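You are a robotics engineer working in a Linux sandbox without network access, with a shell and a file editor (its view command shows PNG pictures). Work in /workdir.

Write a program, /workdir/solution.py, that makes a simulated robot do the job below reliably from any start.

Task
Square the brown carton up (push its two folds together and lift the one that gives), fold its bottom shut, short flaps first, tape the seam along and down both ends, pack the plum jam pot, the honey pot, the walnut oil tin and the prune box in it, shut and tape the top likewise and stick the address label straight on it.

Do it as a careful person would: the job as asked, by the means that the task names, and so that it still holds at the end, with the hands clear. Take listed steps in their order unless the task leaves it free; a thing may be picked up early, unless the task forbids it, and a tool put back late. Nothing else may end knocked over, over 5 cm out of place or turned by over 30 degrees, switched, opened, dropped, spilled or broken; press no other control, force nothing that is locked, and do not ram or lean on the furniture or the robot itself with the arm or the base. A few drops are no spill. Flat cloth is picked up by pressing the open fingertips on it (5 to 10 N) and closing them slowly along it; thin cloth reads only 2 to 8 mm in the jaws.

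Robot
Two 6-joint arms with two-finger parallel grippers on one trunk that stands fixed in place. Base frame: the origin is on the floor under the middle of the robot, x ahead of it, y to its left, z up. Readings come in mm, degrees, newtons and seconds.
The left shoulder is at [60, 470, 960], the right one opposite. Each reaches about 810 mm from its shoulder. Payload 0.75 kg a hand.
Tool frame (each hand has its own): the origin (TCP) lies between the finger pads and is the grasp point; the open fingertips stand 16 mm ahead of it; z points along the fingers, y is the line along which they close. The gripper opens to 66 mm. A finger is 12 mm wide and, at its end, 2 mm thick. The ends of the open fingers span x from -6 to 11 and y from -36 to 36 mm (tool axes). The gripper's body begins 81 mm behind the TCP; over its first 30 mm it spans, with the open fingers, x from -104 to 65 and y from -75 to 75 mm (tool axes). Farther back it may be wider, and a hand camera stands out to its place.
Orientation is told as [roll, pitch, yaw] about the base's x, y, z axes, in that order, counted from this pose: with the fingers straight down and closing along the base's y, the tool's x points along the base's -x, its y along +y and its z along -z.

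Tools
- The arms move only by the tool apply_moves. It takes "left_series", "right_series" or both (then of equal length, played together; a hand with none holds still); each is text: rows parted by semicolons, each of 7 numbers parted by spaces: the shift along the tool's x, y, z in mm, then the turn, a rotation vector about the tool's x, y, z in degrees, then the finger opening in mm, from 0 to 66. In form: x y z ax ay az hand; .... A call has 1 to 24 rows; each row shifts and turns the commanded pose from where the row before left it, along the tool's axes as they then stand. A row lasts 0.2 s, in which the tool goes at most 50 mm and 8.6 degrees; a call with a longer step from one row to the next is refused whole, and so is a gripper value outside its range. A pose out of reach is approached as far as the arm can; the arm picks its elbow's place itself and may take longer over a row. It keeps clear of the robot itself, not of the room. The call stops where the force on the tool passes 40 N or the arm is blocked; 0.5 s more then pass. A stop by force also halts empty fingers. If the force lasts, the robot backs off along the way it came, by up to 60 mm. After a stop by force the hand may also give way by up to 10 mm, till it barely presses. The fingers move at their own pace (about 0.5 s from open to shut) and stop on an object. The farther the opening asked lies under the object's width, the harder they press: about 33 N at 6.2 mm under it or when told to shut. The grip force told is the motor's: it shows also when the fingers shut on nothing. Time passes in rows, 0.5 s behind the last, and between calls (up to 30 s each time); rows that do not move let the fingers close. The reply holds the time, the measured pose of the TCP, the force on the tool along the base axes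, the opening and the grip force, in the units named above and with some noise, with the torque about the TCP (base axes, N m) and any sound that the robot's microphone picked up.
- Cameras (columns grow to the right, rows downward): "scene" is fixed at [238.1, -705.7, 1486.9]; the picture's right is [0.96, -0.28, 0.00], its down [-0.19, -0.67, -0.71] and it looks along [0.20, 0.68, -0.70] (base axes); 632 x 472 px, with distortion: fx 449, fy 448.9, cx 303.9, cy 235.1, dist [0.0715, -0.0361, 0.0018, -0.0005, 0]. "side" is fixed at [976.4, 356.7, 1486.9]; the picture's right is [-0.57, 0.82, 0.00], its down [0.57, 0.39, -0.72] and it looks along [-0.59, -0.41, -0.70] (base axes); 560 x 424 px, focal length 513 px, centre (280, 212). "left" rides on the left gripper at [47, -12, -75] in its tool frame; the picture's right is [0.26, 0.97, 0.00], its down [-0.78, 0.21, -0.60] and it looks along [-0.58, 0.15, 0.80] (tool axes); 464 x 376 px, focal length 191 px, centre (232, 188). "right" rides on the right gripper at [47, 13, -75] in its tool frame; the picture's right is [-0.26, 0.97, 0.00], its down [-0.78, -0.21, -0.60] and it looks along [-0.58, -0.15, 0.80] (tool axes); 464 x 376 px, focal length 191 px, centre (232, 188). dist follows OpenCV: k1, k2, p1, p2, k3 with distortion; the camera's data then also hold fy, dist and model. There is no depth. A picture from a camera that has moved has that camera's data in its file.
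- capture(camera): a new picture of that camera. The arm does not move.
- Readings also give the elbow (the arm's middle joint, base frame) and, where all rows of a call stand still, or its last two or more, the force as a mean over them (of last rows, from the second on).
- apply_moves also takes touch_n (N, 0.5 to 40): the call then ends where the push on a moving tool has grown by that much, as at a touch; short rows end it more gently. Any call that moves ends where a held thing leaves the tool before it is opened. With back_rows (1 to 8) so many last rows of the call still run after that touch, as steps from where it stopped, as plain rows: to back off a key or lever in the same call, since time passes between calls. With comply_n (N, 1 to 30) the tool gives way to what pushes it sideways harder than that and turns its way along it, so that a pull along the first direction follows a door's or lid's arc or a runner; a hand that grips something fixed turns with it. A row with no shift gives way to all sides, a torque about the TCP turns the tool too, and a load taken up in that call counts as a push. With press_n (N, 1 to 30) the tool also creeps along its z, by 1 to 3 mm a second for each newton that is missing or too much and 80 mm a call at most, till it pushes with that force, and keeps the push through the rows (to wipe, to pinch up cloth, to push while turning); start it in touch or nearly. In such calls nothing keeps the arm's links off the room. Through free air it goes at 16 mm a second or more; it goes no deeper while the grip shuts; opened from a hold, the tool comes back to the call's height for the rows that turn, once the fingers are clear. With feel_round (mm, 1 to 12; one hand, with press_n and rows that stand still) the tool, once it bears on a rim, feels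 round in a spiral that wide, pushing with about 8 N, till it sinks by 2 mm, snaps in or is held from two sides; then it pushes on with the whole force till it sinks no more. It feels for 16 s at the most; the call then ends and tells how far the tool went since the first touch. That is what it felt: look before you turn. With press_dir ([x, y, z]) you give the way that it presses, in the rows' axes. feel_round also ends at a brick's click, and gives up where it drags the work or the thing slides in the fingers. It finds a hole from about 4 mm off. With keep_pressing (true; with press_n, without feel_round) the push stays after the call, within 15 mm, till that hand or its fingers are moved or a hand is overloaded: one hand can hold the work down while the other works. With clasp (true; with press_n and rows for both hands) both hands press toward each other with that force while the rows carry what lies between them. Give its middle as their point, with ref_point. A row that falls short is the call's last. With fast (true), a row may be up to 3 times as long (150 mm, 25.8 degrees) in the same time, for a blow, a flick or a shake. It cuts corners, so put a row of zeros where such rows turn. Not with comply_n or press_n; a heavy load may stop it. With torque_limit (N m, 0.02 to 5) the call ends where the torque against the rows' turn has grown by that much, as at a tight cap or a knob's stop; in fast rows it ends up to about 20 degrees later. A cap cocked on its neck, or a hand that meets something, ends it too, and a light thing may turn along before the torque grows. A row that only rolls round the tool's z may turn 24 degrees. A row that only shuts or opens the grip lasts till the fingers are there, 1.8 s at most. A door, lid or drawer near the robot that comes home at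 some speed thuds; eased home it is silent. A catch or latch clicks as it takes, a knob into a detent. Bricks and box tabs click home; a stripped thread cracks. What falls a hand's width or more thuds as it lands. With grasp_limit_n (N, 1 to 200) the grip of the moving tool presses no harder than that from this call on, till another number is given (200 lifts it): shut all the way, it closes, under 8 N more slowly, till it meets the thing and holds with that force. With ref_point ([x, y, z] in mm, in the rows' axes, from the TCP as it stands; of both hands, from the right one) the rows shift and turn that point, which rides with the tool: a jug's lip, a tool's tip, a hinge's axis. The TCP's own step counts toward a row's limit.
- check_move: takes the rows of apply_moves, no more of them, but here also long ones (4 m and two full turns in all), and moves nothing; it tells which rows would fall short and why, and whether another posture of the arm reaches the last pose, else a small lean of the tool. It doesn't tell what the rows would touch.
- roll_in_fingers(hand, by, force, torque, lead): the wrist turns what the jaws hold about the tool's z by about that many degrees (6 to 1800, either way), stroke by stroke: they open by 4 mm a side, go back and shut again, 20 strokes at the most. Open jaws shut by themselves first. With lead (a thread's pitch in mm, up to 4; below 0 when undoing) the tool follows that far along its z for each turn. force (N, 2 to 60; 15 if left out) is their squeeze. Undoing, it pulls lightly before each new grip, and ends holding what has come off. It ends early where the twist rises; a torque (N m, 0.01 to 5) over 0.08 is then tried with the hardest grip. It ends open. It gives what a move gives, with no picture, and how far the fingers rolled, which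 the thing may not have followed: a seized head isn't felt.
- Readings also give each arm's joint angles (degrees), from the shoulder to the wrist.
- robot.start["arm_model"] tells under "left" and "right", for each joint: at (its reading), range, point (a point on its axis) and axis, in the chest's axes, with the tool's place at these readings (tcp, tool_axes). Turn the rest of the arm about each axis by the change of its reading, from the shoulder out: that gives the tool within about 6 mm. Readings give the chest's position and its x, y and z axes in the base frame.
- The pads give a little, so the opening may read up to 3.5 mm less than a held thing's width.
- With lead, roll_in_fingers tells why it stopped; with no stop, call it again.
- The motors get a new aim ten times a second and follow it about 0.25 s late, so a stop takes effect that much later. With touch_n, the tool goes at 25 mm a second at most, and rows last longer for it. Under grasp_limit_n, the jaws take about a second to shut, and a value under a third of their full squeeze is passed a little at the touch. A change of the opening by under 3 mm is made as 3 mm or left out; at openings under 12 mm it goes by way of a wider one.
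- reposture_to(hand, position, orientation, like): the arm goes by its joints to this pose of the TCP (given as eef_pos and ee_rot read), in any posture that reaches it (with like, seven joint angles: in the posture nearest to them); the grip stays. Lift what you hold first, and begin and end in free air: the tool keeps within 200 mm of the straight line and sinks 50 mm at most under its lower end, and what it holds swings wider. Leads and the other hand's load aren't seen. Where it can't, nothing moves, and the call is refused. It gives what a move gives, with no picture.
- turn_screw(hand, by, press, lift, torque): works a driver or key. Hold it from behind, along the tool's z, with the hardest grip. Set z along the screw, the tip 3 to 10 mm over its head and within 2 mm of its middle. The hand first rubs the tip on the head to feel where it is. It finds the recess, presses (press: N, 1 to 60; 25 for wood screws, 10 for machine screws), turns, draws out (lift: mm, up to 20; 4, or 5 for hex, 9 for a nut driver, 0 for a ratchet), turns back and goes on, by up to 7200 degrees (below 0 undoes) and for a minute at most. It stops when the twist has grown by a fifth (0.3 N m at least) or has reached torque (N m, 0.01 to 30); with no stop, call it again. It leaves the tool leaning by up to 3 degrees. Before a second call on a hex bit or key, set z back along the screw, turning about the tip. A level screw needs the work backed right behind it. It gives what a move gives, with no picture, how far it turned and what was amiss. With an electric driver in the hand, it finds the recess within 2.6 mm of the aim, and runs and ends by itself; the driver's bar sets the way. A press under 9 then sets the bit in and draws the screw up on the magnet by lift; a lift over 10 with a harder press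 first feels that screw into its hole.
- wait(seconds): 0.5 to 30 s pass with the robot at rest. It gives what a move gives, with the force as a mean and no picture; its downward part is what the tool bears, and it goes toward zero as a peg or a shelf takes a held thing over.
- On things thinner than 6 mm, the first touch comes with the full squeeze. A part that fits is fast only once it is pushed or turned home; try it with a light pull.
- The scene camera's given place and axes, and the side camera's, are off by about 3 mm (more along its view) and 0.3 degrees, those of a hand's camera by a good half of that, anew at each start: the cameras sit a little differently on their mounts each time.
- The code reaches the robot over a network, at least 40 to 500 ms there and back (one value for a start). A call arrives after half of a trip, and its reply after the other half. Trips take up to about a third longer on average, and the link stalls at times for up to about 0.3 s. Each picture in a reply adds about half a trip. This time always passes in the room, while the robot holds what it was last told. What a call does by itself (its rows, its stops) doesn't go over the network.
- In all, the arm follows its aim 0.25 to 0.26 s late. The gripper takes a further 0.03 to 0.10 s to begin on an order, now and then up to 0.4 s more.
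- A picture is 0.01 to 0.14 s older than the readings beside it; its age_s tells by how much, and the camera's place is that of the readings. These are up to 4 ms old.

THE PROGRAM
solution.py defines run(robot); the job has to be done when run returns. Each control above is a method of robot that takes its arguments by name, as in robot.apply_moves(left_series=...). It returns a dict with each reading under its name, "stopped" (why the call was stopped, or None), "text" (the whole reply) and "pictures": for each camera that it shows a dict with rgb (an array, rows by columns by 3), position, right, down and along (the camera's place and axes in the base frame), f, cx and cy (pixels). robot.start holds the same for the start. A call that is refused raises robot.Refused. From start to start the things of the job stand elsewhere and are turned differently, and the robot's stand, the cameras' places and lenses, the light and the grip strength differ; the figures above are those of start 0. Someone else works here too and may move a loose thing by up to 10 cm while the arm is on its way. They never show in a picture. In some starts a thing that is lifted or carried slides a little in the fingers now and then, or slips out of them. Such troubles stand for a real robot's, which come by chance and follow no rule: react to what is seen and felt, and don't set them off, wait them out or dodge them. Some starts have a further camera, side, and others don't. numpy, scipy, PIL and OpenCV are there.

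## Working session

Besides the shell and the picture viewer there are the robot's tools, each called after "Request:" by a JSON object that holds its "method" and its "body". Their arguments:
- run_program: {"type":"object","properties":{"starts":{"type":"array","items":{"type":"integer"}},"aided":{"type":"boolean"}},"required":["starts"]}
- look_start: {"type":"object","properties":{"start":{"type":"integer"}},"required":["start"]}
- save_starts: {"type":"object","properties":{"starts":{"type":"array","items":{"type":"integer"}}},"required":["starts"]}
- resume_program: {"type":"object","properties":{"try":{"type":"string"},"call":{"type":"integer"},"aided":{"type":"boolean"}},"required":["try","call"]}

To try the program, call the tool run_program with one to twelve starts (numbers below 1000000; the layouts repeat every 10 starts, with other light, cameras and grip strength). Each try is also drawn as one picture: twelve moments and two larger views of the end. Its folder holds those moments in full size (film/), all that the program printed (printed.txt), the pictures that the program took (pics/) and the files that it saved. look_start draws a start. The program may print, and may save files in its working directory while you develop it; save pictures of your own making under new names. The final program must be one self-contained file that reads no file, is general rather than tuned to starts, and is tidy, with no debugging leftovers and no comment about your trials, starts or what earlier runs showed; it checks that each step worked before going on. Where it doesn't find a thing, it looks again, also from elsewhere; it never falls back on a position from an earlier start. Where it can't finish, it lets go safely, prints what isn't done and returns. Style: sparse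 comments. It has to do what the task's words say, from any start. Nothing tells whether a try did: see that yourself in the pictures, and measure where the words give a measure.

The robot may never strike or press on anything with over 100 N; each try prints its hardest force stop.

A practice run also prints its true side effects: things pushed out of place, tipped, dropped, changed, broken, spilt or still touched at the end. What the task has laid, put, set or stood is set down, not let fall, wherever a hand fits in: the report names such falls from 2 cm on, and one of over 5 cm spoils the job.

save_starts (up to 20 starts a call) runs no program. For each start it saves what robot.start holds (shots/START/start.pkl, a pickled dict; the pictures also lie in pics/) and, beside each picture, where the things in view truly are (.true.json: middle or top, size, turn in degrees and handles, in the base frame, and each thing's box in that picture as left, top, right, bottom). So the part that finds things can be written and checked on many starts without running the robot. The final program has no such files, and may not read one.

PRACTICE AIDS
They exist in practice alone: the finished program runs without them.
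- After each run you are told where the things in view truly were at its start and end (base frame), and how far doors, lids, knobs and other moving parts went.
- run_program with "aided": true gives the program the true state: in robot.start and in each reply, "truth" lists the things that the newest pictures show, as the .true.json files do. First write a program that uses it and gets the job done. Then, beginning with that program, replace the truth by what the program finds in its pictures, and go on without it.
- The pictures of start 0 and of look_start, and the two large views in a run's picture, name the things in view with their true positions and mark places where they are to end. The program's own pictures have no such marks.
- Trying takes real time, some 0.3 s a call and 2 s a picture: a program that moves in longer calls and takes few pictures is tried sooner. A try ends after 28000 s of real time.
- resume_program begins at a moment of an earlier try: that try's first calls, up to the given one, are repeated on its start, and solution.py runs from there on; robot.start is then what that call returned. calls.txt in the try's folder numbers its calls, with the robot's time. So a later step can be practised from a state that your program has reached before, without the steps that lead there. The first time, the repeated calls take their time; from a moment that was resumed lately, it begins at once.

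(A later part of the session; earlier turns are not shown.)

```bash
cd /workdir && cat src/a_geometry.py src/b_arm.py
```

```text
import contextlib
import itertools

import cv2
import numpy as np
from scipy import ndimage, sparse
from scipy.optimize import least_squares
from scipy.sparse.csgraph import dijkstra
from scipy.spatial.distance import cdist
from scipy.spatial.transform import Rotation

X, Y, Z = np.eye(3)
DOWN = np.diag([-1.0, 1.0, -1.0])


class Failure(Exception):
    """A step cannot be done."""


def require(condition, complaint):
    if not condition:
        raise Failure(complaint)


def persist(attempt, complaint, tries=3):
    require(any(attempt() for _ in range(tries)), complaint)


def vec(*values):
    return np.array(values, float)


def unit(v):
    return np.asarray(v, float) / np.linalg.norm(v, axis=-1, keepdims=True)


def norm(v):
    return np.linalg.norm(v, axis=-1)


def sind(angle):
    return np.sin(np.radians(angle))


def cosd(angle):
    return np.cos(np.radians(angle))


def atand(y, x):
    return np.degrees(np.arctan2(y, x))


def wrap(angle, period=360.0):
    return (angle + period / 2) % period - period / 2


def rot_x(angle):
    c, s = cosd(angle), sind(angle)
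    return np.array([[1, 0, 0], [0, c, -s], [0, s, c]])


def rot_y(angle):
    c, s = cosd(angle), sind(angle)
    return np.array([[c, 0, s], [0, 1, 0], [-s, 0, c]])


def rot_z(angle):
    c, s = cosd(angle), sind(angle)
    return np.array([[c, -s, 0], [s, c, 0], [0, 0, 1]])


def from_rotvec(degrees):
    return cv2.Rodrigues(np.radians(np.asarray(degrees, float)))[0]


def to_rotvec(matrix):
    return np.degrees(Rotation.from_matrix(matrix).as_rotvec())


def heading(azimuth, elevation=0.0):
    return vec(cosd(azimuth) * cosd(elevation), sind(azimuth) * cosd(elevation), sind(elevation))


def axes(z, x=None, y=None):
    """Rotation with the given z axis and its x (or y) axis as near as possible to the one given."""
    z = unit(z)
    y = unit(np.cross(z, x)) if y is None else unit(y - z * np.dot(y, z))
    return np.column_stack([np.cross(y, z), y, z])


class Pose:
    def __init__(self, p=(0, 0, 0), R=np.eye(3)):
        self.p, self.R = np.array(p, float), np.array(R, float)

    def __matmul__(self, other):
        if isinstance(other, Pose):
            return Pose(self.p + self.R @ other.p, self.R @ other.R)
        return np.asarray(other, float) @ self.R.T + self.p

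    def __add__(self, shift):
        return Pose(self.p + shift, self.R)

    def __sub__(self, shift):
        return Pose(self.p - shift, self.R)

    @property
    def inv(self):
        return Pose(-self.R.T @ self.p, self.R.T)

    @property
    def yaw(self):
        return atand(self.R[1, 0], self.R[0, 0])

    def ahead(self, distance):
        return self + distance * self.R[:, 2]

    def turned(self, rotvec, about):
        R = from_rotvec(rotvec)
        return Pose(about + R @ (self.p - about), R @ self.R)

    def toward(self, other, share):
        turn = to_rotvec(self.R.T @ other.R)
        return Pose(self.p + share * (other.p - self.p), self.R @ from_rotvec(share * turn))

    def gap(self, other):
        return norm(other.p - self.p), norm(to_rotvec(self.R.T @ other.R))

    @staticmethod
    def small(six):
        return Pose(six[:3], from_rotvec(six[3:]))

    @staticmethod
    def placing(local, point, R):
        """The pose with rotation R that brings its point `local` to `point`."""
        return Pose(point - R @ np.asarray(local, float), R)
JOINTS = [0, 1, 3, 4, 5, 6]
TIP = vec(2.5, 0, 16)
OPEN = 66.0
STIFFNESS = vec(1.1, 4.6, 4.3, 0.8, 1.5, 0.15)  # N m per degree


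def block(*spans, step=20):
    """Points spread through a box."""
    ticks = [np.linspace(low, high, int(np.ceil(abs(high - low) / step)) + 1) for low, high in spans]
    return np.stack(np.meshgrid(*ticks, indexing='ij'), -1).reshape(-1, 3)


PALM = [block((-25, 25), (-75, 75), (-105, -80), step=26), block((-40, 22), (-22, 22), (-200, -100), step=33),
        block((-106, -55), (-30, 30), (-140, -95), step=30), block((38, 64), (-24, 24), (-96, -70), step=26)]
FINGER = np.vstack([block((-5 - 25 * k, 9 + 21 * k), (5 * k, 2 + 24 * k), (z, z), step=30)
                    for z in np.arange(16, -66, -10) for k in [min(1, (16 - z) / 60)]])


def dense(poses, speed=20.0, turn=6.0):
    """The poses with more between them."""
    filled = [poses[0]]
    for start, goal in zip(poses, poses[1:]):
        steps = int((np.array(start.gap(goal)) / (speed, turn)).max()) + 1
        filled += [start.toward(goal, k / steps) for k in range(1, steps + 1)]
    return filled


def fingers(grip):
    return [(FINGER + Y * grip / 2) * vec(1, side, 1) for side in (1, -1)]


def hand_points(grip):
    return np.vstack(PALM + fingers(grip))


class Arm:
    """Kinematics and state of one arm. Poses are true ones unless they are called nominal."""

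    def __init__(self, name, model, chest):
        self.name = name
        points, joint_axes = np.array(model['point'])[JOINTS], np.array(model['axis'])[JOINTS]
        self.range = np.array(model['range'])[JOINTS]
        self.sign = np.sign(joint_axes[0, 2])
        self.shoulder = points[1] + chest
        at = np.array(model['at'])[JOINTS]
        self.upper = (rot_z(self.sign * at[0]) @ rot_y(at[1])).T @ (points[2] - points[1]) * vec(1, 0, 1)
        self.fore = norm(points[4] - points[2])
        self.hand = norm(model['tcp'] - points[4])
        self.offsets, self.base, self.mount = np.zeros(6), Pose(), Pose()
        self.grip = OPEN
        self.unload()

    def unload(self):
        self.push_at, self.load = TIP, np.zeros((0, 3))

    def links(self, q):
        """Nominal elbow, wrist and tool pose."""
        swing = rot_z(self.sign * q[0])
        forearm = swing @ rot_y(q[1] + q[2])
        elbow = self.shoulder + swing @ rot_y(q[1]) @ self.upper
        wrist = elbow + self.fore * forearm[:, 2]
        R = forearm @ rot_z(self.sign * q[3]) @ rot_y(q[4]) @ rot_z(self.sign * q[5])
        return elbow, wrist, Pose(wrist + self.hand * R[:, 2], R)

    def nominal(self, q):
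        return self.links(q)[2]

    def pose_at(self, q):
        return self.base @ self.nominal(q + self.offsets)

    def shell(self, q, grip):
        """Balls that stand for the hand and the arm's links: centres and radii."""
        elbow, wrist, tool = self.links(q + self.offsets)
        hand = tool @ np.vstack([hand_points(grip), self.load])
        links = np.vstack([np.linspace(self.shoulder, elbow, 8), np.linspace(elbow, wrist, 10)])
        return self.base @ np.vstack([hand, links]), np.r_[np.zeros(len(hand)), np.full(len(links), 40.0)]

    def bodies(self, hand_only=False):
        """Convex parts of the arm as it stands."""
        parts = [self.pose @ part for part in fingers(self.width)]
        if hand_only:
            return parts
        joints = self.base @ np.array([self.shoulder, *self.links(self.q + self.offsets)[:2]])
        ball = 38 * unit(block((-1, 1), (-1, 1), (-1, 1), step=0.7))
        return parts + [self.pose @ part for part in PALM] + [np.vstack([a + ball, b + ball]) for a, b in zip(joints, joints[1:])]

    def nominal_solutions(self, pose):
        w = pose.p - self.hand * pose.R[:, 2] - self.shoulder
        upper, reach = norm(self.upper), norm(w)
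        cosine = (reach ** 2 - upper ** 2 - self.fore ** 2) / (2 * upper * self.fore)
        if abs(cosine) > 1:
            return []
        bend, crook = np.degrees(np.arccos(cosine)), atand(self.upper[0], self.upper[2])
        swing = atand(w[1], w[0])
        q1 = atand(norm(w[:2]), w[2]) - atand(self.fore * sind(bend), upper + self.fore * cosine) - crook
        M = (rot_z(swing) @ rot_y(q1 + bend + crook)).T @ pose.R
        a, b, c = atand(M[1, 2], M[0, 2]), atand(norm(M[:2, 2]), M[2, 2]), atand(M[2, 1], -M[2, 0])
        s = self.sign
        return [vec(s * swing, q1, bend + crook, s * wrap(a + flip), -b if flip else b, s * wrap(c + flip))
                for flip in (0, 180)]

    def margin(self, q):
        """Degrees to the nearest joint limit or to the stretched elbow."""
        return min((q - self.range[:, 0]).min(), (self.range[:, 1] - q).min(), q[2] - 15)

    def solutions(self, pose):
        found = [wrap(q - self.offsets) for q in self.nominal_solutions(self.base.inv @ pose)]
        return [q for q in found if self.margin(q) > 1]

    def joints_for(self, pose, near):
        return min(self.solutions(pose), key=lambda q: norm(q - near), default=None)

    def track(self, poses, q):
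        """Joints along closely spaced poses, or None where the arm cannot follow them."""
        path = []
        for pose in poses:
            following = self.joints_for(pose, q)
            if following is None or np.abs(following - q).max() > 50:
                return None
            q = following
            path.append(q)
        return path

    def can_follow(self, route):
        poses = dense(route)
        return any(self.track(poses, q) for q in self.solutions(poses[0]))

    def within_reach(self, pose, reach, axis, about):
        """The pose turned about an axis by as much as it takes to bring the wrist this near the shoulder."""
        turned = [pose.turned(angle * axis, about) for angle in range(0, 45, 2)]
        return next((each for each in turned if norm(each.ahead(-self.hand).p - self.shoulder) < reach), turned[-1])

    def read(self, reply):
        get = lambda key: reply[f'{self.name}_{key}']
        R = Rotation.from_euler('xyz', get('ee_rot'), degrees=True).as_matrix() @ DOWN
        self.reading = Pose(get('eef_pos'), R)
        self.q = np.array(get('joint angles'))[JOINTS]
        self.pose = self.pose_at(self.q)
        self.force = np.array(reply.get(f'{self.name}_mean force', get('contact_force')))
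        self.width = get('grip_width')

    def forget_aim(self):
        self.aim_q, self.sent = self.q.copy(), self.reading
        self.push, self.lag, self.slip = np.zeros(3), np.zeros(3), np.zeros(6)

    @property
    def aim(self):
        return self.pose_at(self.aim_q)

    def strain(self, q, push):
        """How far the soft joints must be aimed beyond q for the hand to push with this force."""
        if not push.any():
            return 0
        point = self.pose_at(q) @ self.push_at
        return vec(*[(self.pose_at(q + 0.1 * step) @ self.push_at - point) @ push for step in np.eye(6)]) / 1.745 / STIFFNESS

    def sag(self, q):
        """How far weight and friction leave the joints from their aim."""
        elbow, wrist, tool = self.links(q)
        outward = heading(self.sign * q[0])
        load = (0.55 * (elbow - self.shoulder) + 0.35 * (wrist - elbow) + 0.3 * (tool.p - wrist)) @ outward / 300
        friction = vec(0, 0.2 + 0.85 * abs(load), 0.42, 0.2, 0.2, 0.15)
        return vec(0, 1.7 * load - 0.45, 0.25, 0, 0, 0) - friction * self.slip

    def stairs(self, path):
        """The path with shoulder and elbow moving in turn where their friction would add up."""
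        steps, last = [], self.aim_q
        for goal, *rest in path:
            change = goal - last
            if change[1] * change[2] < 0 and min(last[2], goal[2]) < 62:
                parts = int(abs(change[2]) / 2) + 1
                ease = np.sign(change) * vec(0, 0.15, 0.15, 0, 0, 0)
                first, second = np.eye(6)[[1, 2] if change[1] < 0 else [2, 1]]
                for q in np.linspace(last, goal, parts + 1)[1:]:
                    steps += [(q - second * (change / parts + ease), *rest)] * 2 + [(q - first * ease, *rest)] * 2
            else:
                steps.append((goal, *rest))
            last = goal
        return steps

    def commands(self, steps):
        """Nominal poses and grips to command for these steps, after the present one."""
        commands, self.lag = [(self.sent, self.grip)], np.zeros(3)
        for q, self.grip, self.push in steps:
            self.slip = np.clip(self.slip + np.clip((q - self.aim_q) / 0.15, -1, 1), -1, 1)
            self.aim_q = q
            commands.append((self.nominal(q + self.strain(q, self.push) - self.sag(q)), self.grip))
        return commands

    def row(self, pose, grip):
        step = self.sent.inv @ pose
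        six = np.round(np.r_[step.p, to_rotvec(step.R)], 3)
        self.sent = self.sent @ Pose.small(six)
        return ' '.join(f'{value:.3f}' for value in (*six, grip))


class Body:
    """Both arms, with the motions that the job is made of."""

    def __init__(self, robot):
        self.robot = robot
        start = robot.start
        chest = np.round(start['chest position'])
        self.arms = [Arm(name, start['arm_model'][name], chest) for name in ('left', 'right')]
        self.left, self.right = self.arms
        for arm in self.arms:
            arm.read(start)
            arm.forget_aim()

    def call(self, control, **arguments):
        try:
            reply = getattr(self.robot, control)(**arguments)
        except self.robot.Refused as refusal:
            raise Failure(f'{control} was refused: {refusal}')
        if 'left_eef_pos' in reply:
            for arm in self.arms:
                arm.read(reply)
        return reply

    def play(self, paths, **options):
        """Runs paths {arm: [(joints, grip, push), ...]} of equal length. Returns False if something is in the way.

        Friction in a stretched arm can pass for a force, so a stopped path is taken up again while it makes headway."""
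        held = {arm: [(arm.aim_q, arm.grip, arm.push)] for arm in self.arms if arm not in paths}
        for attempt in range(5):
            if self.send({arm: arm.stairs(path) if attempt and held else path for arm, path in paths.items()}, **options):
                return True
            if held:
                self.send(held)
            done = min(np.argmin([norm(q - arm.q) for q, _, _ in path]) for arm, path in paths.items())
            if attempt and not done:
                break
            paths = {arm: path[done:] for arm, path in paths.items()}
        return False

    def send(self, paths, **options):
        commands = {arm: arm.commands(path) for arm, path in paths.items()}
        rows = {arm: [] for arm in paths}
        for legs in zip(*[zip(own, own[1:]) for own in commands.values()]):
            parts = int((np.array([start.gap(goal) for (start, _), (goal, _) in legs]) / (48, 8.3)).max()) + 1
            for arm, ((start, _), (goal, grip)) in zip(paths, legs):
                rows[arm] += [arm.row(start.toward(goal, k / parts), grip) for k in range(1, parts + 1)]
        for first in range(0, max(map(len, rows.values())), 24):
            series = {f'{arm.name}_series': '; '.join(own[first:first + 24]) for arm, own in rows.items()}
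            reply = self.call('apply_moves', **series, **options)
            if reply['stopped'] or 'out of reach' in reply['text']:
                for arm in self.arms:
                    arm.forget_aim()
                return False
        return True

    def follow(self, routes, speed=30.0, turn=6.0, rest=0, **options):
        """Straight moves of all arms in step through waypoints: poses, (pose, grip) or (pose, grip, push)."""
        routes = {arm: route if isinstance(route, list) else [route] for arm, route in routes.items()}
        paths = {arm: [(arm.aim_q, arm.grip, arm.push)] for arm in routes}
        for waypoints in zip(*routes.values()):
            legs, steps = {}, 1
            for arm, waypoint in zip(routes, waypoints):
                q, *held = paths[arm][-1]
                goal, *given = waypoint if isinstance(waypoint, tuple) else (waypoint,)
                grip, push = given + held[len(given):]
                legs[arm] = arm.pose_at(q), goal, grip, push
                distance, angle = arm.pose_at(q).gap(goal)
                steps = max(steps, int(np.ceil(max(distance / speed, angle / turn, norm(push - held[1]) / 2.5) - 1e-3)))
            shares = np.arange(1, steps + 1) / steps
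            for arm, (start, goal, grip, push) in legs.items():
                q, _, pushed = paths[arm][-1]
                path = arm.track([start.toward(goal, share) for share in shares], q)
                if path is None:
                    raise Failure(f'the {arm.name} hand cannot reach {np.round(goal.p)}')
                paths[arm] += [(q, grip, pushed + share * (push - pushed)) for q, share in zip(path, shares)]
        return self.play({arm: path[1:] + path[-1:] * rest for arm, path in paths.items()}, **options)

    def move(self, arm, route, **options):
        return self.follow({arm: route}, **options)

    def set_grip(self, arm, width, **options):
        return self.play({arm: [(arm.aim_q, width, arm.push)]}, **options)

    def press(self, pushes, **options):
        return self.follow({arm: (arm.aim, arm.grip, vec(*push)) for arm, push in pushes.items()}, **options)

    def lead(self, routes, limit=14.0, speed=8.0, free=None, **options):
        """Follows waypoints one call each, aiming ahead by as much as the hands have lagged.

        The first hand's lag along `free` is left alone."""
        routes = {arm: route if isinstance(route, list) else [route] for arm, route in routes.items()}
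        for waypoints in zip(*routes.values()):
            goals = {arm: each if isinstance(each, tuple) else (each,) for arm, each in zip(routes, waypoints)}
            lags = {arm: arm.lag for arm in routes}
            if not self.follow({arm: (goal + arm.lag, *rest) for arm, (goal, *rest) in goals.items()}, speed=speed, **options):
                return False
            for arm, (goal, *_) in goals.items():
                error = goal.p - arm.pose.p
                if free is not None and arm is next(iter(goals)):
                    error -= free * (error @ free)
                lag = lags[arm] + 0.7 * error
                arm.lag = lag * min(1, limit / max(norm(lag), 1e-6))
        return True

    def settle(self, goals, tolerance=1.5, tries=4, **options):
        """Goes to the goals and takes up what the soft joints leave."""
        for _ in range(tries):
            if not self.lead(goals, rest=1, **options):
                return False
            if all(norm(goal.p - arm.pose.p) < tolerance for arm, goal in goals.items()):
                break
        return True

    def back_off(self, arm):
        """Takes a hand up and off what it touches, by the first way that the arm can follow."""
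        for back, up in ((50, 70), (20, 70), (60, 30), (0, 50), (50, 0)):
            route = [arm.aim + min(up, 25) * Z, arm.aim.ahead(-back) + up * Z]
            if arm.track(dense([arm.aim, *route]), arm.aim_q):
                return self.move(arm, [(route[0], arm.grip, 0 * Z), route[1]], speed=15)
        return self.press({arm: 0 * Z})

    def swing(self, arm, goal):
        """Moves by the joints. Rows cannot take the wrist through its straight posture."""
        start = arm.aim_q
        if start[4] * goal[4] < 0:
            before, after = (start + (goal - start) * np.clip((bend * np.sign(goal[4]) - start[4]) / (goal[4] - start[4]), 0, 1)
                             for bend in (-12, 12))
            if not (self.swing(arm, before) and self.reposture(arm, after)):
                return False
        steps = int(np.ceil(np.abs((goal - arm.aim_q) / (4, 4, 4, 6, 6, 7)).max() - 0.01))
        return self.play({arm: [(q, arm.grip, arm.push) for q in np.linspace(arm.aim_q, goal, steps + 1)[1:]]})

    def reposture(self, arm, q):
        goal = arm.nominal(q)
        angles = Rotation.from_matrix(goal.R @ DOWN).as_euler('xyz', degrees=True)
        reply = self.call('reposture_to', hand=arm.name, position=goal.p.tolist(), orientation=angles.tolist(),
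                          like=np.insert(q, 2, 0).tolist())
        arm.aim_q, arm.sent = q, goal
        if reply['stopped']:
            arm.forget_aim()
        return not reply['stopped']
```

```bash
cd /workdir && cat src/g_square.py src/h_shut.py
```

```text
BACK, FRONT = ('back', BOTTOM), ('front', BOTTOM)
CREASE = Pose(-HEIGHT / 2 * Z, axes(Y, x=Z))
OPENING_PLACE = Pose((420, 25, TABLE + 2))
SQUEEZING_PLACE = Pose((420, -30, TABLE), rot_z(43))
PAD_PUSH = 9.0  # a single fingertip that pushes much harder digs into the card
STATIONS = {BOTTOM: Pose((378, 40, TABLE), rot_z(45)), TOP: Pose((397, 28, TABLE), rot_z(52))}


def at_tip(point, R):
    return Pose.placing(TIP, point, R)


def slanted(azimuth, elevation):
    return axes(heading(azimuth, elevation), x=-Z)


class Squaring:
    """Opens the flat carton and leaves it square at the station, bottom up."""

    @property
    def crease(self):
        """Frame of the lying carton's lowest bottom crease: x toward its top, y toward its left fold."""
        return self.carton.wall('front') @ CREASE

    def lying(self, crease, shear, fold):
        carton = self.carton.but(shear=shear, folds={BACK: fold})
        return carton.but(crease @ (carton.wall('front') @ CREASE).inv @ carton.pose)

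    def standing(self, place, shear, back, front=0.0, gap=0.0):
        return Carton(place @ Pose(R=rot_x(180)), shear, {BACK: back, FRONT: front}).resting(gap)

    def holds_card(self, arm):
        return 1.2 < arm.width < 5.5

    def take_flap(self, arm, grasp, grip=36):
        """Grips the flap that `grasp` tells for a carton."""
        for _ in range(3):
            self.come_to(lambda: {arm: (grip, [grasp(self.carton).ahead(-60), grasp(self.carton)])})
            self.lead({arm: [grasp(self.carton).ahead(-back) for back in (52, 40, 18)]}, speed=12)
            self.settle({arm: grasp(self.carton)}, tolerance=3, tries=2)
            self.set_grip(arm, 0)
            if self.holds_card(arm):
                return
            self.let_go(arm)
        raise Failure(f'the {arm.name} hand cannot grip the flap')

    def let_go(self, *arms):
        self.follow({arm: (arm.aim, 40, 0 * Z) for arm in arms}, rest=2)
        self.follow({arm: arm.aim.ahead(-60) for arm in arms}, speed=12)

    def hold_flat(self):
        """Presses a left fingertip on the carton, after sliding it to where there is room to open it."""
        left = self.left
        spot = lambda crease, up: at_tip(crease @ vec(62, -88, 9 + up), axes(heading(-60, -48), x=heading(210)))
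        self.come_to(lambda: {left: (0, [spot(self.crease, 70), spot(self.crease, 0), spot(OPENING_PLACE, 0)])})
        start = self.crease
        self.lead({left: [spot(start, 40), spot(start, 12), (spot(start, 2), 0, -3 * Z), (spot(start, 0), 0, -6 * Z)]})
        goal = Pose(OPENING_PLACE.p, start.R)
        if start.gap(goal)[0] > 15:
            self.lead({left: [spot(each, 0) for each in dense([start, goal], 15)[1:]]}, free=Z, limit=25)
            self.carton = self.lying(goal, self.carton.shear, 0)
        self.press({left: -10 * Z}, rest=1)
        self.look()

    def catch_flap(self, height):
        """Slides the right hand's lower finger under the upper bottom flap, lifts it and grips it."""
        left, right = self.left, self.right
        finger = lambda out, up: self.crease @ Pose.placing(TIP + 34 * Y, vec(-out, -127, up), rot_y(38) @ axes(X, x=-Y))
        under = lambda angle, radius: finger(radius * cosd(angle), 6 + radius * sind(angle))
        self.approach(right, OPEN, [finger(95, 70), finger(88, height), under(36, 42)])
        self.lead({right: [finger(92, 25), finger(90, 10)]}, speed=15)
        self.settle({right: finger(87, height)})
        self.move(right, right.aim + 20 * self.crease.R[:, 0], speed=4, rest=2)
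        anchor = Pose((*left.pose.p[:2], left.aim.p[2]), left.aim.R), 0, self.crease.R @ vec(-2.5, 0, -10)
        arc = [under(*each) for each in ((4, 68), (10, 64), (20, 61), (30, 58), (38, 55), (40, 48), (40, 44))]
        self.lead({left: [anchor] * len(arc), right: arc}, free=Z)
        self.move(right, [(right.aim @ Pose((0, 31 * k, 0)), OPEN * (1 - k)) for k in (0.25, 0.5, 0.75, 1)], speed=4, rest=3)
        return self.holds_card(right)

    def raise_flap(self):
        """Leaves the upper bottom flap standing up, as a handle."""
        left, right = self.left, self.right
        self.hold_flat()
        for height in (2, 0.5, 3.5, 2):
            if self.catch_flap(height):
                break
            self.let_go(right)
            self.look()
        else:
            raise Failure('no finger gets under the flap')
        self.move(left, [(left.aim + 25 * Z, 0, 0 * Z), left.aim + vec(-20, 120, 120)], speed=15)
        self.look(self.carton.but(folds={BACK: -38}))
        along, _, radius = self.carton.flap(*BACK).inv @ (right.pose @ TIP)
        bent = lambda fold, push: (self.lying(OPENING_PLACE, 2, fold).grasp(*BACK, along, radius, -1), 0, -push * Z)
        self.lead({right: [bent(*each) for each in ((-45, 0), (-60, 2), (-75, 4), (-90, 5), (-98, 5), (-75, 2), (-55, 0), (-48, 0))]})
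        self.let_go(right)
        self.look(self.lying(OPENING_PLACE, 2, -46))
        self.review(BACK)
        return self.carton.folds[BACK] < -25

    def by_back_flap(self, carton):
        return carton.grasp(*BACK, -62, 44, -1, -16)

    def by_front_flap(self, carton):
        return carton.grasp(*FRONT, -75, 44, 1, -18)

    def onto_front_flap(self, carton):
        return self.by_front_flap(carton.but(folds={FRONT: min(carton.folds[FRONT], -12)}))

    def open_sleeve(self):
        """The left hand pins the side on the table; the right lifts the free fold and pushes it toward the other."""
        left, right = self.left, self.right
        self.take_flap(right, self.by_back_flap)
        self.lead({right: [self.by_back_flap(self.lying(OPENING_PLACE, 2, -50))] * 2})
        self.look(self.lying(OPENING_PLACE, 2, -50))
        crease = self.crease
        pin = lambda out, left_by, up, slope: crease @ at_tip(vec(-out, left_by - 68, up), axes(heading(-8, -slope), x=-Y))
        self.approach(left, 0, [pin(100, 60, 110, 52), pin(85, 10, 45, 55), pin(50, 0, 2, 41)])
        self.lead({left: [pin(85, 10, 45, 55), pin(62, 0, 20, 46), pin(50, 0, 8, 41), pin(50, 0, 8, 41)]}, speed=12)
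        self.move(left, (left.aim - 6 * Z, 0, -PAD_PUSH * Z), rest=1)
        opened = lambda shear: self.by_back_flap(self.lying(crease, shear, -50))
        self.lead({right: [opened(shear) for shear in (6, 12, 20, 30, 40, 50, 62, 75, 88, 100, 112, 120, 120)]}, limit=25)
        self.move(right, [opened(shear) for shear in (105, 90, 78, 68)], speed=10, rest=1)
        self.move(left, [(pin(50, 0, 10, 41), 0, 0 * Z), (pin(50, 0, 20, 41), 14)], rest=1)
        self.lead({left: [pin(62, 0, 30, 47), pin(82, 0, 44, 55), pin(100, 5, 56, 60), pin(102, 80, 66, 60)]}, speed=12)
        self.look(self.lying(crease, 66, -50))
        self.travel(left, at_tip(vec(340, 260, 1020), slanted(-50, -60)))
        if self.holds_card(right) and self.look() and 45 < self.carton.shear < 110:
            return True
        self.let_go(right)
        self.look_again(*[self.lying(crease, shear, -46) for shear in (2, 20, 40, 66)])
        return False

    def stand_up(self):
        """Lifts the sleeve by its flap and stands it on its top flaps."""
        right, place = self.right, SQUEEZING_PLACE
        start, way = self.carton, []
        for share in np.linspace(0, 1, 13):
            tip, turn = 74 * share, (place.yaw - start.pose.yaw) * np.clip((share - 0.2) / 0.7, 0, 1)
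            pose = Pose(start.pose.p + share * (place.p - start.pose.p), rot_z(turn) @ rot_y(tip) @ start.pose.R)
            way.append(start.but(pose, folds={BACK: -50 + 9 * (cosd(tip) - 1.4 * sind(tip))}).resting(18))
        self.move(right, [self.by_back_flap(carton) for carton in way], speed=15, rest=1)
        for fold in (-42, -32):
            self.settle({right: self.by_back_flap(self.standing(place, start.shear, fold))}, tolerance=3, tries=2)
        stood = self.standing(place, start.shear + 4, -32)
        if not self.look(stood):
            self.look_again(stood)

    def carry(self, cartons, push=0.0, **options):
        """Moves both hands, on the long bottom flaps, through these states of the carton."""
        effort = lambda carton: push * max(0, carton.shear - 70) / 70 * carton.pose.R @ heading(90 - carton.shear)
        self.lead({self.left: [(self.by_front_flap(carton), 0, -effort(carton)) for carton in cartons],
                   self.right: [(self.by_back_flap(carton), 0, effort(carton)) for carton in cartons]}, speed=10, **options)

    def squeeze(self, peak):
        """Pushes the folds on past square, so that the creases spring back to it."""
        sheared = lambda shear: self.standing(SQUEEZING_PLACE, shear, -30, -22, 3)
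        self.carry([sheared(shear) for shear in np.arange(peak, self.carton.shear, -10)[::-1]] + [sheared(peak)], 6)
        self.look(sheared(peak))
        self.carry([sheared(shear) for shear in (125, 110, 98, 90, 90)])

    def make_square(self, peak):
        for arm, grasp, grip in ((self.right, self.by_back_flap, 36), (self.left, self.onto_front_flap, 50)):
            if not self.holds_card(arm):
                self.take_flap(arm, grasp, grip)
        self.squeeze(peak)
        self.carry([self.standing(SQUEEZING_PLACE, 90, fold, fold, 1) for fold in (-45, -60, -75, -75, -55, -40)])
        self.carry([self.standing(place, 90, -38, -38, 4) for place in dense([SQUEEZING_PLACE, STATIONS[BOTTOM]], 30)[1:]]
                   + [self.standing(STATIONS[BOTTOM], 90, -38, -38)] * 2)
        self.let_go(*self.arms)
        square = self.standing(STATIONS[BOTTOM], 88, -38, -38)
        if not self.look(square):
            self.look_again(square, square.but(shear=70))
        return self.carton.shear > 83

    def square_up(self):
        persist(self.raise_flap, 'the flap does not stay up', 2)
        persist(self.open_sleeve, 'the carton does not open')
        self.stand_up()
        require(any(self.make_square(peak) for peak in (142, 150)), 'the carton does not stay square')
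class Shutting:
    """Folding the flaps of the carton's upper end. Places are given along the seam, toward the left arm, and up."""

    @property
    def top(self):
        return Pose(self.carton.pose.p + HEIGHT / 2 * Z, rot_z(self.carton.pose.yaw))

    @property
    def end(self):
        return TOP if self.carton.pose.R[2, 2] > 0 else BOTTOM

    @property
    def short_flaps(self):
        return {self.left: 'left', self.right: 'right'}

    @property
    def long_flaps(self):
        return dict(zip(self.arms, LONG[::-self.end]))

    def fold_of(self, side):
        return self.carton.folds[side, self.end]

    def expect(self, fold, *sides, **others):
        """Looks whether these flaps have come to about this angle. Other flaps are taken to be at the angles given."""
        self.look(self.carton.but(folds={(side, self.end): angle for side, angle in (dict.fromkeys(sides, fold) | others).items()}))
        self.review(*[(side, self.end) for side in sides])
        return all(abs(self.fold_of(side) - fold) < 22 for side in sides)

    def beside(self, side, R, inward, up, along=0.0, finger=0.0):
        """Tool pose with the inner fingertip at this place from the middle of a crease."""
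        hinge = self.carton.hinge(side, self.end)
        point = TIP + Y * np.sign(hinge.R[:, 1] @ R[:, 1]) * finger
        return Pose.placing(point, hinge @ vec(along, inward, up), R)

    def folding(self, side, R, angle, radius, along=0.0, grip=OPEN, sense=1, share=1.0):
        """Waypoint at which a fingertip holds a flap at this angle, from outside (sense 1) or from inside."""
        normal = sense * vec(0, cosd(angle), -sind(angle))
        _, inward, up = radius * vec(0, sind(angle), cosd(angle)) - (4 if grip else 7) * normal
        torque = (5.8 if side in SHORT else 9.0) * (12 + 0.33 * abs(angle))
        push = self.carton.hinge(side, self.end).R @ normal * share * torque / radius
        return self.beside(side, R, inward, up, along, grip / 2), grip, push

    def over_flap(self, side, tilt, lean=0.0, roll=1):
        return self.carton.hinge(side, self.end).R @ rot_y(lean) @ rot_x(tilt) @ axes(-Z, x=roll * X)

    def over_short_flap(self, arm):
        return self.over_flap('left', 13, 16) if arm is self.left else self.over_flap('right', 14)

    def over_long_flap(self, arm):
        return self.over_flap(self.long_flaps[arm], *((18, 0) if arm is self.left else (8, -28)), roll=-1)

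    def spread(self, sides, turn, angle=-75):
        """Bends two opposite flaps outward, both at once so that the carton stays where it is."""
        near = lambda arm, inward, up: self.beside(sides[arm], turn(arm), inward, up, finger=OPEN / 2)
        bent = lambda arm, k, share=1.0: self.folding(sides[arm], turn(arm), k, 55, sense=-1, share=share)
        self.come_to(lambda: {arm: (OPEN, [near(arm, 33, 110), near(arm, 30, 55), bent(arm, angle)[0]]) for arm in self.arms})
        self.follow({arm: [near(arm, 33, 105), near(arm, 30, 62)] for arm in self.arms}, speed=15)
        self.lead({arm: [near(arm, 25, 55), near(arm, 12, 55)] for arm in self.arms})
        self.lead({arm: [bent(arm, k) for k in np.linspace(0, angle, 7)] for arm in self.arms}, limit=25)
        self.follow({arm: [bent(arm, angle + 25, 0), near(arm, -15, 110)] for arm in self.arms}, speed=12)
        return self.expect(angle / 2, *sides.values())

    def spread_flaps(self):
        """Makes room for the hand that packs."""
        self.centre()
        persist(lambda: self.spread(self.short_flaps, self.over_short_flap), 'the short flaps do not stay open')
        persist(lambda: self.spread(self.long_flaps, self.over_long_flap), 'the long flaps do not stay open')

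    def fold_short_flaps(self, angle=113):
        sides, turn = self.short_flaps, self.over_short_flap
        near = lambda arm, inward, up: self.beside(sides[arm], turn(arm), inward, up, finger=OPEN / 2)
        bent = lambda arm, k, share=1.0: self.folding(sides[arm], turn(arm), k, 52, share=share)
        out = FLAP * sind(min(0, *map(self.fold_of, SHORT))) - 26
        self.come_to(lambda: {arm: (OPEN, [near(arm, out, 95), near(arm, out, 50), bent(arm, angle)[0]]) for arm in self.arms})
        self.lead({arm: [near(arm, out, 85), near(arm, out, 58)] + [near(arm, k, 51) for k in np.arange(out + 8, -15, 19)]
                   for arm in self.arms})
        self.lead({arm: [bent(arm, k) for k in (-3, 15, 35, 60, 85, 100, angle)] for arm in self.arms}, limit=20)
        self.follow({arm: [bent(arm, 90, 0.3), bent(arm, 60, 0), near(arm, 35, 100)] for arm in self.arms}, speed=10)
        return self.expect(61, *SHORT)

    def closing(self, arm, angle, share=1.0):
        """Waypoint of a shut hand that folds its long flap."""
        turn, along = (slanted(-70, -32), 40) if arm is self.left else (slanted(55, -30), -20)
        radius = np.interp(angle, (-30, 20, 48, 88), (54, 60, 60, 50))
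        return self.folding(self.long_flaps[arm], self.top.R @ turn, angle, radius, along, 0, share=share)

    def come_behind(self, arm, *onward):
        """Brings a shut hand to the outside of its long flap, in a posture that suits the poses ahead."""
        side, touch = self.long_flaps[arm], self.closing(arm, 0)[0]
        near = lambda out, up: touch + self.carton.hinge(side, self.end).R @ vec(0, FLAP * sind(min(0, self.fold_of(side))) - out, up)
        self.approach(arm, 0, [near(31, 4), near(7, -9), touch, self.closing(arm, 88)[0], *onward])
        self.lead({arm: near(19, -6)})
        self.settle({arm: near(7, -9)}, tolerance=3, tries=3)

    def arc(self, arm, angles):
        return [self.closing(arm, angle) for angle in angles if angle > min(-1, self.fold_of(self.long_flaps[arm]))]

    def anchoring(self, along, up):
        """Pose in which the right hand's pads, which alone grip card, bear on its half of the top."""
        return self.top @ at_tip(vec(along, -30, up), axes(heading(55, -42), x=heading(145)))

    def holding(self, across, up, grip, push):
        """Waypoint of the right hand over the far end of the seam."""
        return self.top @ at_tip(vec(66, across, up), slanted(40, -36)), grip, -push * Z

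    def fold_first_flap(self):
        """The left hand lies across both short flaps till the right hand's long flap covers them."""
        left, right, side = self.left, self.right, self.long_flaps[self.right]
        bar = lambda up, push, along=-58: (self.top @ at_tip(vec(along, 48, up), axes(heading(180, -38), x=-Y)), 0, -push * Z)
        self.come_behind(right, self.anchoring(-20, 4), self.holding(0, 7, OPEN, 0)[0])
        self.approach(left, 0, [bar(95, 0)[0], bar(-9, 0)[0]])
        self.look()
        self.lead({left: [bar(66, 0), bar(46, 0), bar(26, 2), bar(8, 4), bar(-5, 7), bar(-9, 9)]})
        self.lead({right: self.arc(right, (-30, -15, 0))}, limit=25, free=Z)
        self.lead({right: self.arc(right, (12, 24, 36, 48))}, limit=25)
        caught = self.expect(48, side, left=90, right=90)
        self.move(left, [bar(22, 0), bar(95, 0, -40)], speed=12)
        if not caught:
            return False
        self.lead({right: self.arc(right, (60, 75, 88)) + [self.closing(right, 90, 1.5)]}, limit=25)
        return self.expect(90, side)

    def fold_second_flap(self):
        left, right = self.left, self.right
        anchor = self.anchoring(-20, 4)
        self.move(right, (anchor, 0, -9 * Z))
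        self.come_behind(left)
        arc = self.arc(left, (-30, -15, 0, 12, 24, 36, 48, 60, 75, 88)) + [self.closing(left, 90, 1.5)]
        self.lead({right: [(anchor, 0, -9 * Z - push * (1, 1, 0)) for _, _, push in arc], left: arc}, limit=25, free=Z)
        if self.expect(90, self.long_flaps[left]):
            return True
        self.back_off(left)
        return False

    def hold_seam(self):
        """The right hand takes both long flaps over."""
        left, right = self.left, self.right
        self.move(right, self.closing(right, 88, 0.6))
        self.lead({right: [self.holding(-28, 13, 0, 3), self.holding(-26, 14, OPEN, 3), self.holding(-10, 14, OPEN, 3),
                           self.holding(0, 13, OPEN, 3), self.holding(0, 7, OPEN, 12)]})
        self.press({right: -20 * Z}, rest=1)
        self.move(left, [(left.aim + 30 * Z, 0, 0 * Z), left.aim.ahead(-60) + 50 * Z], speed=15)
        return self.expect(90, *LONG)

    def fold_long_flaps(self):
        if self.fold_first_flap() and (self.fold_second_flap() or self.fold_second_flap()) and self.hold_seam():
            return True
        for arm in self.arms:
            self.back_off(arm)
        sprung = {(side, self.end): min(self.fold_of(side), 60 if side in SHORT else 48) for side in LONG + SHORT}
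        self.look_again(self.carton.but(folds=sprung))
        self.review(*sprung)
        self.centre()
        return False

    def shut(self):
        self.centre()
        persist(self.fold_short_flaps, 'the short flaps do not fold')
        persist(self.fold_long_flaps, 'the long flaps do not fold')
```

```bash
cd /workdir && cat src/i_tape.py src/j_turn.py
```

```text
GUN_WEIGHT = 4.5
USUAL_HOLD = Pose((183, 33.5, 2), rot_y(-41) @ rot_z(180))


def tape_shown(views, face):
    """By how much the middle of a face is more orange than its sides, in each picture that shows it."""
    patches = face @ (block((-8, 8), (-12, 12), (0, 0), step=3) + np.outer((0, 45, -45), Y)[:, None])
    for view in views:
        seen = view.sample(view.image, patches)
        chroma, free = sum(tones(seen)[1:]), seen[..., 3] > 250
        if unit(view.pose.p - face.p) @ face.R[:, 2] > 0.2 and free[0].mean() > 0.3 and free[1:].mean() > 0.15:
            yield np.median(chroma[0][free[0]]) - np.median(chroma[1:][free[1:]])


class Taping:
    gun_home = None

    def gun_routes(self, gun):
        grasps = [gun @ Pose((182, 33.5, -1), rot_x(-lean) @ rot_y(-slant) @ rot_z(180))
                  for slant in (36, 29, 22) for lean in (18, 15, 21, 12, 24, 9)]
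        grasp = self.roomy(self.left, grasps, 22)[0]
        return [[grasp.ahead(-60) + 20 * Z, grasp]]

    def holds_gun(self):
        return 15 < self.left.width < 28

    def check_hold(self):
        """Sees how the gun lies in the fingers."""
        left, last = self.left, self.hold
        require(self.holds_gun(), 'the tape gun has slipped out of the hand')
        hold = lambda values: Pose(vec(last.p[0], *USUAL_HOLD.p[1:]) + values[[1, 5, 2]],
                                   rot_z(values[4]) @ rot_x(values[3]) @ rot_y(values[0]) @ last.R)
        shape = lambda values: THINGS['tape gun'].at(left.pose @ hold(values).inv)
        match = Match([self.view('left', with_load=True)], shape, (8, 4, 2, 3, 1.5, 1), slack=0.3).fit([(0,), (14,), (-14,)])
        if match.quality > 0.45:
            self.hold = Pose(hold(match.values).p, rot_y(match.values[0]) @ last.R)
        left.load, left.push_at = self.hold.inv @ GUN, self.hold.inv.p

    def drop_grip(self):
        left = self.left
        self.move(left, (left.aim + left.lag, 45, 0 * Z), rest=3)
        left.unload()
        self.move(left, [left.aim.ahead(-30), left.aim.ahead(-60) + 30 * Z], speed=12)

    def take_gun(self):
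        left = self.left
        left.grip = 44
        self.find('tape gun')
        grasp = self.close_in(left, 'tape gun', self.gun_routes, wrist=1)[1]
        self.gun_home = self.gun_home or self.places['tape gun']
        self.move(left, [grasp.ahead(-45), grasp.ahead(-15)], speed=12)
        self.settle({left: grasp}, tolerance=2)
        self.set_grip(left, 0)
        self.hold = USUAL_HOLD
        if self.holds_gun():
            left.load = self.hold.inv @ GUN
            inward = (left.shoulder - grasp.p) * vec(1, 1, 0)
            drawn = lambda reach, up: grasp + unit(inward) * max(0, norm(inward) - reach) + up * Z
            # The shoulder cannot lift the gun at full stretch.
            self.move(left, [(drawn(615, 8), 0, Z), (drawn(604, 35), 0, GUN_WEIGHT * Z), drawn(598, 80), drawn(560, 200)], speed=10)
        if not self.holds_gun():
            self.drop_grip()
        return self.holds_gun()

    def rolling(self, along, up, slope, forward=0.0, upward=0.0):
        """Waypoint with the roller's axle at this place by the seam and the gun's handle rising at this slope."""
        gun = self.top @ Pose((along, 0, up + 2), rot_x(90) @ rot_z(slope))
        return gun @ self.hold, 0, self.top.R @ vec(forward, 0, GUN_WEIGHT + upward)

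    def roll(self, *stations, give=None):
        """Along the direction `give` the aim stays with the roller, so that it bears with the station's push alone."""
        left, roller = self.left, self.hold.inv.p
        for pose, *rest in (self.rolling(*station) for station in stations):
            if give is not None:
                pose += give * np.clip((left.pose @ roller - pose @ roller) @ give, -22, 22)
                left.lag -= give * (left.lag @ give)
            self.lead({left: (pose, *rest)}, free=give)

    def tape_near_end(self):
        left, right, seam = self.left, self.right, self.top.R[:, 0]
        self.travel(left, [self.rolling(*station)[0] for station in
                           ((-150, -42, 95), (-124, 0, 90), (-110, 22, 85), (0, 12, 80), (110, 12, 60), (124, -40, 25))], wrist=1)
        self.check_hold()
        self.settle({left: self.rolling(-140, -47, 95)[0]}, tolerance=2.5)
        self.roll((-127, -47, 95), (-123, -47, 95, 3))
        self.roll((-124, -47, 95, 6), *[(-124, up, 95, 6.5, 2) for up in (-45, -33, -20, -8)], (-124, 1, 95, 5, 2), give=seam)
        self.roll((-122, 8, 94, 1, 2))
        self.check_hold()
        self.roll((-118, 17, 92, 1, 2), (-108, 20, 90, 1, 1), (-98, 14, 88, 1, -3))
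        self.roll((-94, 12, 88, 2, -7), (-80, 12, 88, 2, -7), give=Z)
        self.check_hold()
        self.move(right, [(right.aim + 25 * Z, OPEN, 0 * Z), right.aim.ahead(-50) + vec(50, -60, 20)], speed=15)

    def tape_far_end(self):
        left, right, seam = self.left, self.right, self.top.R[:, 0]
        self.approach(right, 0, [self.anchoring(-50, 50), self.anchoring(-50, 0)])
        self.look()
        self.check_hold()
        self.lead({right: [self.anchoring(-50, 22), (self.anchoring(-50, 6), 0, -4 * Z)]})
        self.press({right: -11 * Z})
        self.roll((98, 12, 60, 2, -6), (108, 12, 54, 2, -6), give=Z)
        self.roll((120, 13, 44, 2, -2), (129, 6, 35, 1, -1), (128, -6, 31, 0, -1))
        self.roll((124, -7, 30, -4), *[(124, up, 30, -7, -1) for up in (-8, -19, -31, -42)], give=seam)
        self.check_hold()
        self.move(left, [self.rolling(*station) for station in ((150, -42, 35), (185, -25, 42), (180, 55, 42))], speed=10)
        self.back_off(right)

    def run_tape(self):
        self.tape_near_end()
        self.roll(*[(along, 12, slope, 2, -7) for along, slope in ((-55, 85), (-28, 85), (0, 85), (30, 80), (60, 72), (85, 66))], give=Z)
        self.tape_far_end()

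    def return_gun(self):
        left = self.left
        self.check_hold()
        places = [self.gun_home @ Pose(-shift * Y, rot_z(-turn)) @ Pose(self.hold.p, rot_x(-lean) @ self.hold.R)
                  for lean in range(6, 28, 3) for turn in (0, 3, 6) for shift in (0, 8, 16)]
        place = self.roomy(left, places, 16)[0]
        self.travel(left, [place + 120 * Z, place], wrist=1)
        self.lead({left: [place + up * Z for up in (60, 30, 14, 6)]})
        self.move(left, (place + left.lag, 0, 0 * Z), rest=1)
        self.drop_grip()
        self.spot('tape gun', [self.view('left')]) or self.find('tape gun')

    def is_taped(self):
        """Looks at both ends and at the seam."""
        self.assume(self.carton.but(taped=(self.end,)))
        self.come_to_ends()
        faces = [Pose((along, 0, 2)) for along in (-80, 0, 80)] + [Pose((113.5 * sign, 0, -18), rot_y(90 * sign)) for sign in (1, -1)]
        shown = lambda: [max(tape_shown(self.pictures, self.top @ face), default=0) > 0.2 for face in faces]
        if not all(shown()[:3]):
            self.pictures.append(self.peer(self.left, self.top.p, 230))
        return all(shown())

    def press_seam(self):
        """Holds the carton for another strip of tape."""
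        if self.expect(90, *LONG):
            self.approach(self.right, OPEN, [self.holding(0, up, OPEN, 0)[0] for up in (60, 5)])
            self.lead({self.right: [self.holding(0, 25, OPEN, 0), self.holding(0, 7, OPEN, 6)]})
            self.press({self.right: -20 * Z}, rest=1)
        else:
            persist(self.fold_long_flaps, 'the long flaps do not fold')

    def tape(self):
        for attempt in range(3):
            if attempt:
                self.press_seam()
            persist(self.take_gun, 'the tape gun does not stay in the hand')
            try:
                self.run_tape()
            finally:
                self.return_gun()
            if self.is_taped():
                return
        raise Failure('the tape does not show along the seam and down both ends')
TURNING_PLACE = Pose((415, -25, TABLE), rot_z(66))
ROLLING_AXIS = Pose((420, -25, 925), rot_z(85))
CLASP_HEIGHT = 20.0
CLASP_TILT = 36.0  # steep enough for the hands to clear the goods and the robot's platform


class Turning:
    """Moving the carton between both hands' fingertips. Tilted fingers may slip, so in the air they are level."""

    @property
    def footing(self):
        return Pose((*self.carton.pose.p[:2], TABLE), self.top.R)

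    def clasping(self, place, roll, tilt, out=0.0, force=12.0):
        """Waypoints of both hands on the end walls of the carton, rolled by this much from bottom up."""
        frame = place @ Pose(R=rot_x(180 - roll))
        height = CLASP_HEIGHT - 10 * np.sign(tilt) * (1 - cosd(tilt))  # the hand pivots on the finger that touches
        waypoints = {}
        for arm, sign in zip(self.arms, (1, -1)):
            tip = frame @ vec(sign * (113.5 + 10 * sind(abs(tilt)) + out), 0, height)
            pose = at_tip(tip, frame.R @ axes(vec(-sign * cosd(tilt), 0, sind(tilt)), y=-Z))
            waypoints[arm] = arm.within_reach(pose, 572, Z, tip), 16, -sign * force * frame.R[:, 0]
        return waypoints

    def upright(self, end, place, up, tilt, *rest):
        """Such waypoints for the carton on, or this far over, a place on the table."""
        middle = place + (HEIGHT / 2 + (2 if end == TOP else FLAP) + up) * Z
        return self.clasping(middle, 90 + 90 * end, -end * tilt, *rest)

    def together(self, steps):
        return {arm: [step[arm] for step in steps] for arm in self.arms}

    def bear(self, steps, speed=14.0, **options):
        """Moves the clasping hands in one go, aimed ahead by their present lag."""
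        lags = {arm: arm.lag for arm in self.arms}
        self.follow({arm: [(pose + lags[arm], *rest) for pose, *rest in route] for arm, route in self.together(steps).items()},
                    speed=speed, **options)
        for arm in self.arms:
            arm.lag = lags[arm]
        return norm(self.left.pose @ TIP - self.right.pose @ TIP) > 210

    def turning(self):
        """Waypoints that drag the carton to where there is room, that roll it over, and that lower it."""
        return ([self.upright(BOTTOM, TURNING_PLACE, 1, tilt) for tilt in (CLASP_TILT, 10)],
                [self.clasping(ROLLING_AXIS - ROLLING_AXIS.R @ rot_x(180 - roll) @ (CLASP_HEIGHT * Z), roll, 0) for roll in range(0, 181, 15)],
                [self.upright(TOP, TURNING_PLACE, *each) for each in ((60, 6), (25, 13), (8, 14))])

    def come_to_ends(self):
        """Brings the hands to both ends of the carton, in postures that suit the way ahead."""
        way = sum(self.turning(), []) if self.end == BOTTOM else [self.upright(TOP, STATIONS[TOP], 0, CLASP_TILT)]
        first = lambda: self.upright(self.end, self.footing, 38, CLASP_TILT, 40)
        self.come_to(lambda: {arm: (16, [step[arm][0] for step in (first(), *way)]) for arm in (self.right, self.left)})

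    def clasp(self):
        self.come_to_ends()
        here = lambda up, *rest: self.upright(self.end, self.footing, up, CLASP_TILT, *rest)
        self.lead(self.together([here(10, 16, 0)]), speed=15)
        self.settle({arm: pose for arm, (pose, *_) in here(0, 8).items()}, tolerance=2.5)
        self.lead(self.together([here(0, 0, 2), here(0)]))
        return here(-3 * self.end)

    def unclasp(self, place, tilt):
        self.bear([self.upright(self.end, place, -3, tilt, 0, 0), self.upright(self.end, place, 0, tilt, 18, 0)], speed=6)
        self.bear([self.upright(self.end, place, 55, max(tilt, 30), 55, 0)])

    def moved_to(self, place):
        return self.carton.but(place @ self.footing.inv @ self.carton.pose)

    def is_at(self, place, distance, angle):
        return (np.array(place.gap(self.footing)) < (distance, angle)).all()

    def centre(self):
        """Slides the carton back to its station if it has strayed."""
        station = STATIONS[self.end]
        for _ in range(2):
            if not self.is_at(station, 16, 7):
                self.bear([self.clasp(), self.upright(self.end, station, -3 * self.end, CLASP_TILT)])
                self.unclasp(station, CLASP_TILT)
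                if not self.look(self.moved_to(station)):
                    self.look_again(self.carton)

    def roll_over(self):
        """One go at turning the carton from bottom up to top up. Returns whether the hands have kept it."""
        place, (drag, rolling, lowering) = TURNING_PLACE, self.turning()
        turned = self.carton.but(place @ Pose((HEIGHT / 2 + 2) * Z), folds={(side, TOP): 0.0 for side in LONG + SHORT})
        held = self.bear([self.clasp(), *drag])
        self.look(self.moved_to(place))
        if not (held and self.is_at(place, 15, 8)):
            self.unclasp(place, 10)
            self.look_again(self.carton)
            return False
        if not (self.bear(rolling[:1]) and self.bear(rolling[1:]) and self.bear(lowering)):
            for arm in self.arms:
                self.back_off(arm)
            self.look_again(self.carton, turned)
            return False
        self.bear([self.upright(TOP, place, -3, 14)], speed=6, rest=1)
        self.assume(turned)
        self.bear([self.upright(TOP, each, -3, CLASP_TILT) for each in (place, STATIONS[TOP])])
        self.unclasp(STATIONS[TOP], CLASP_TILT)
        if not self.look(self.moved_to(STATIONS[TOP])):
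            self.look_again(self.carton)
        return True

    def turn_over(self):
        persist(lambda: self.roll_over() or self.end == TOP, 'the carton slips out of the hands')
```

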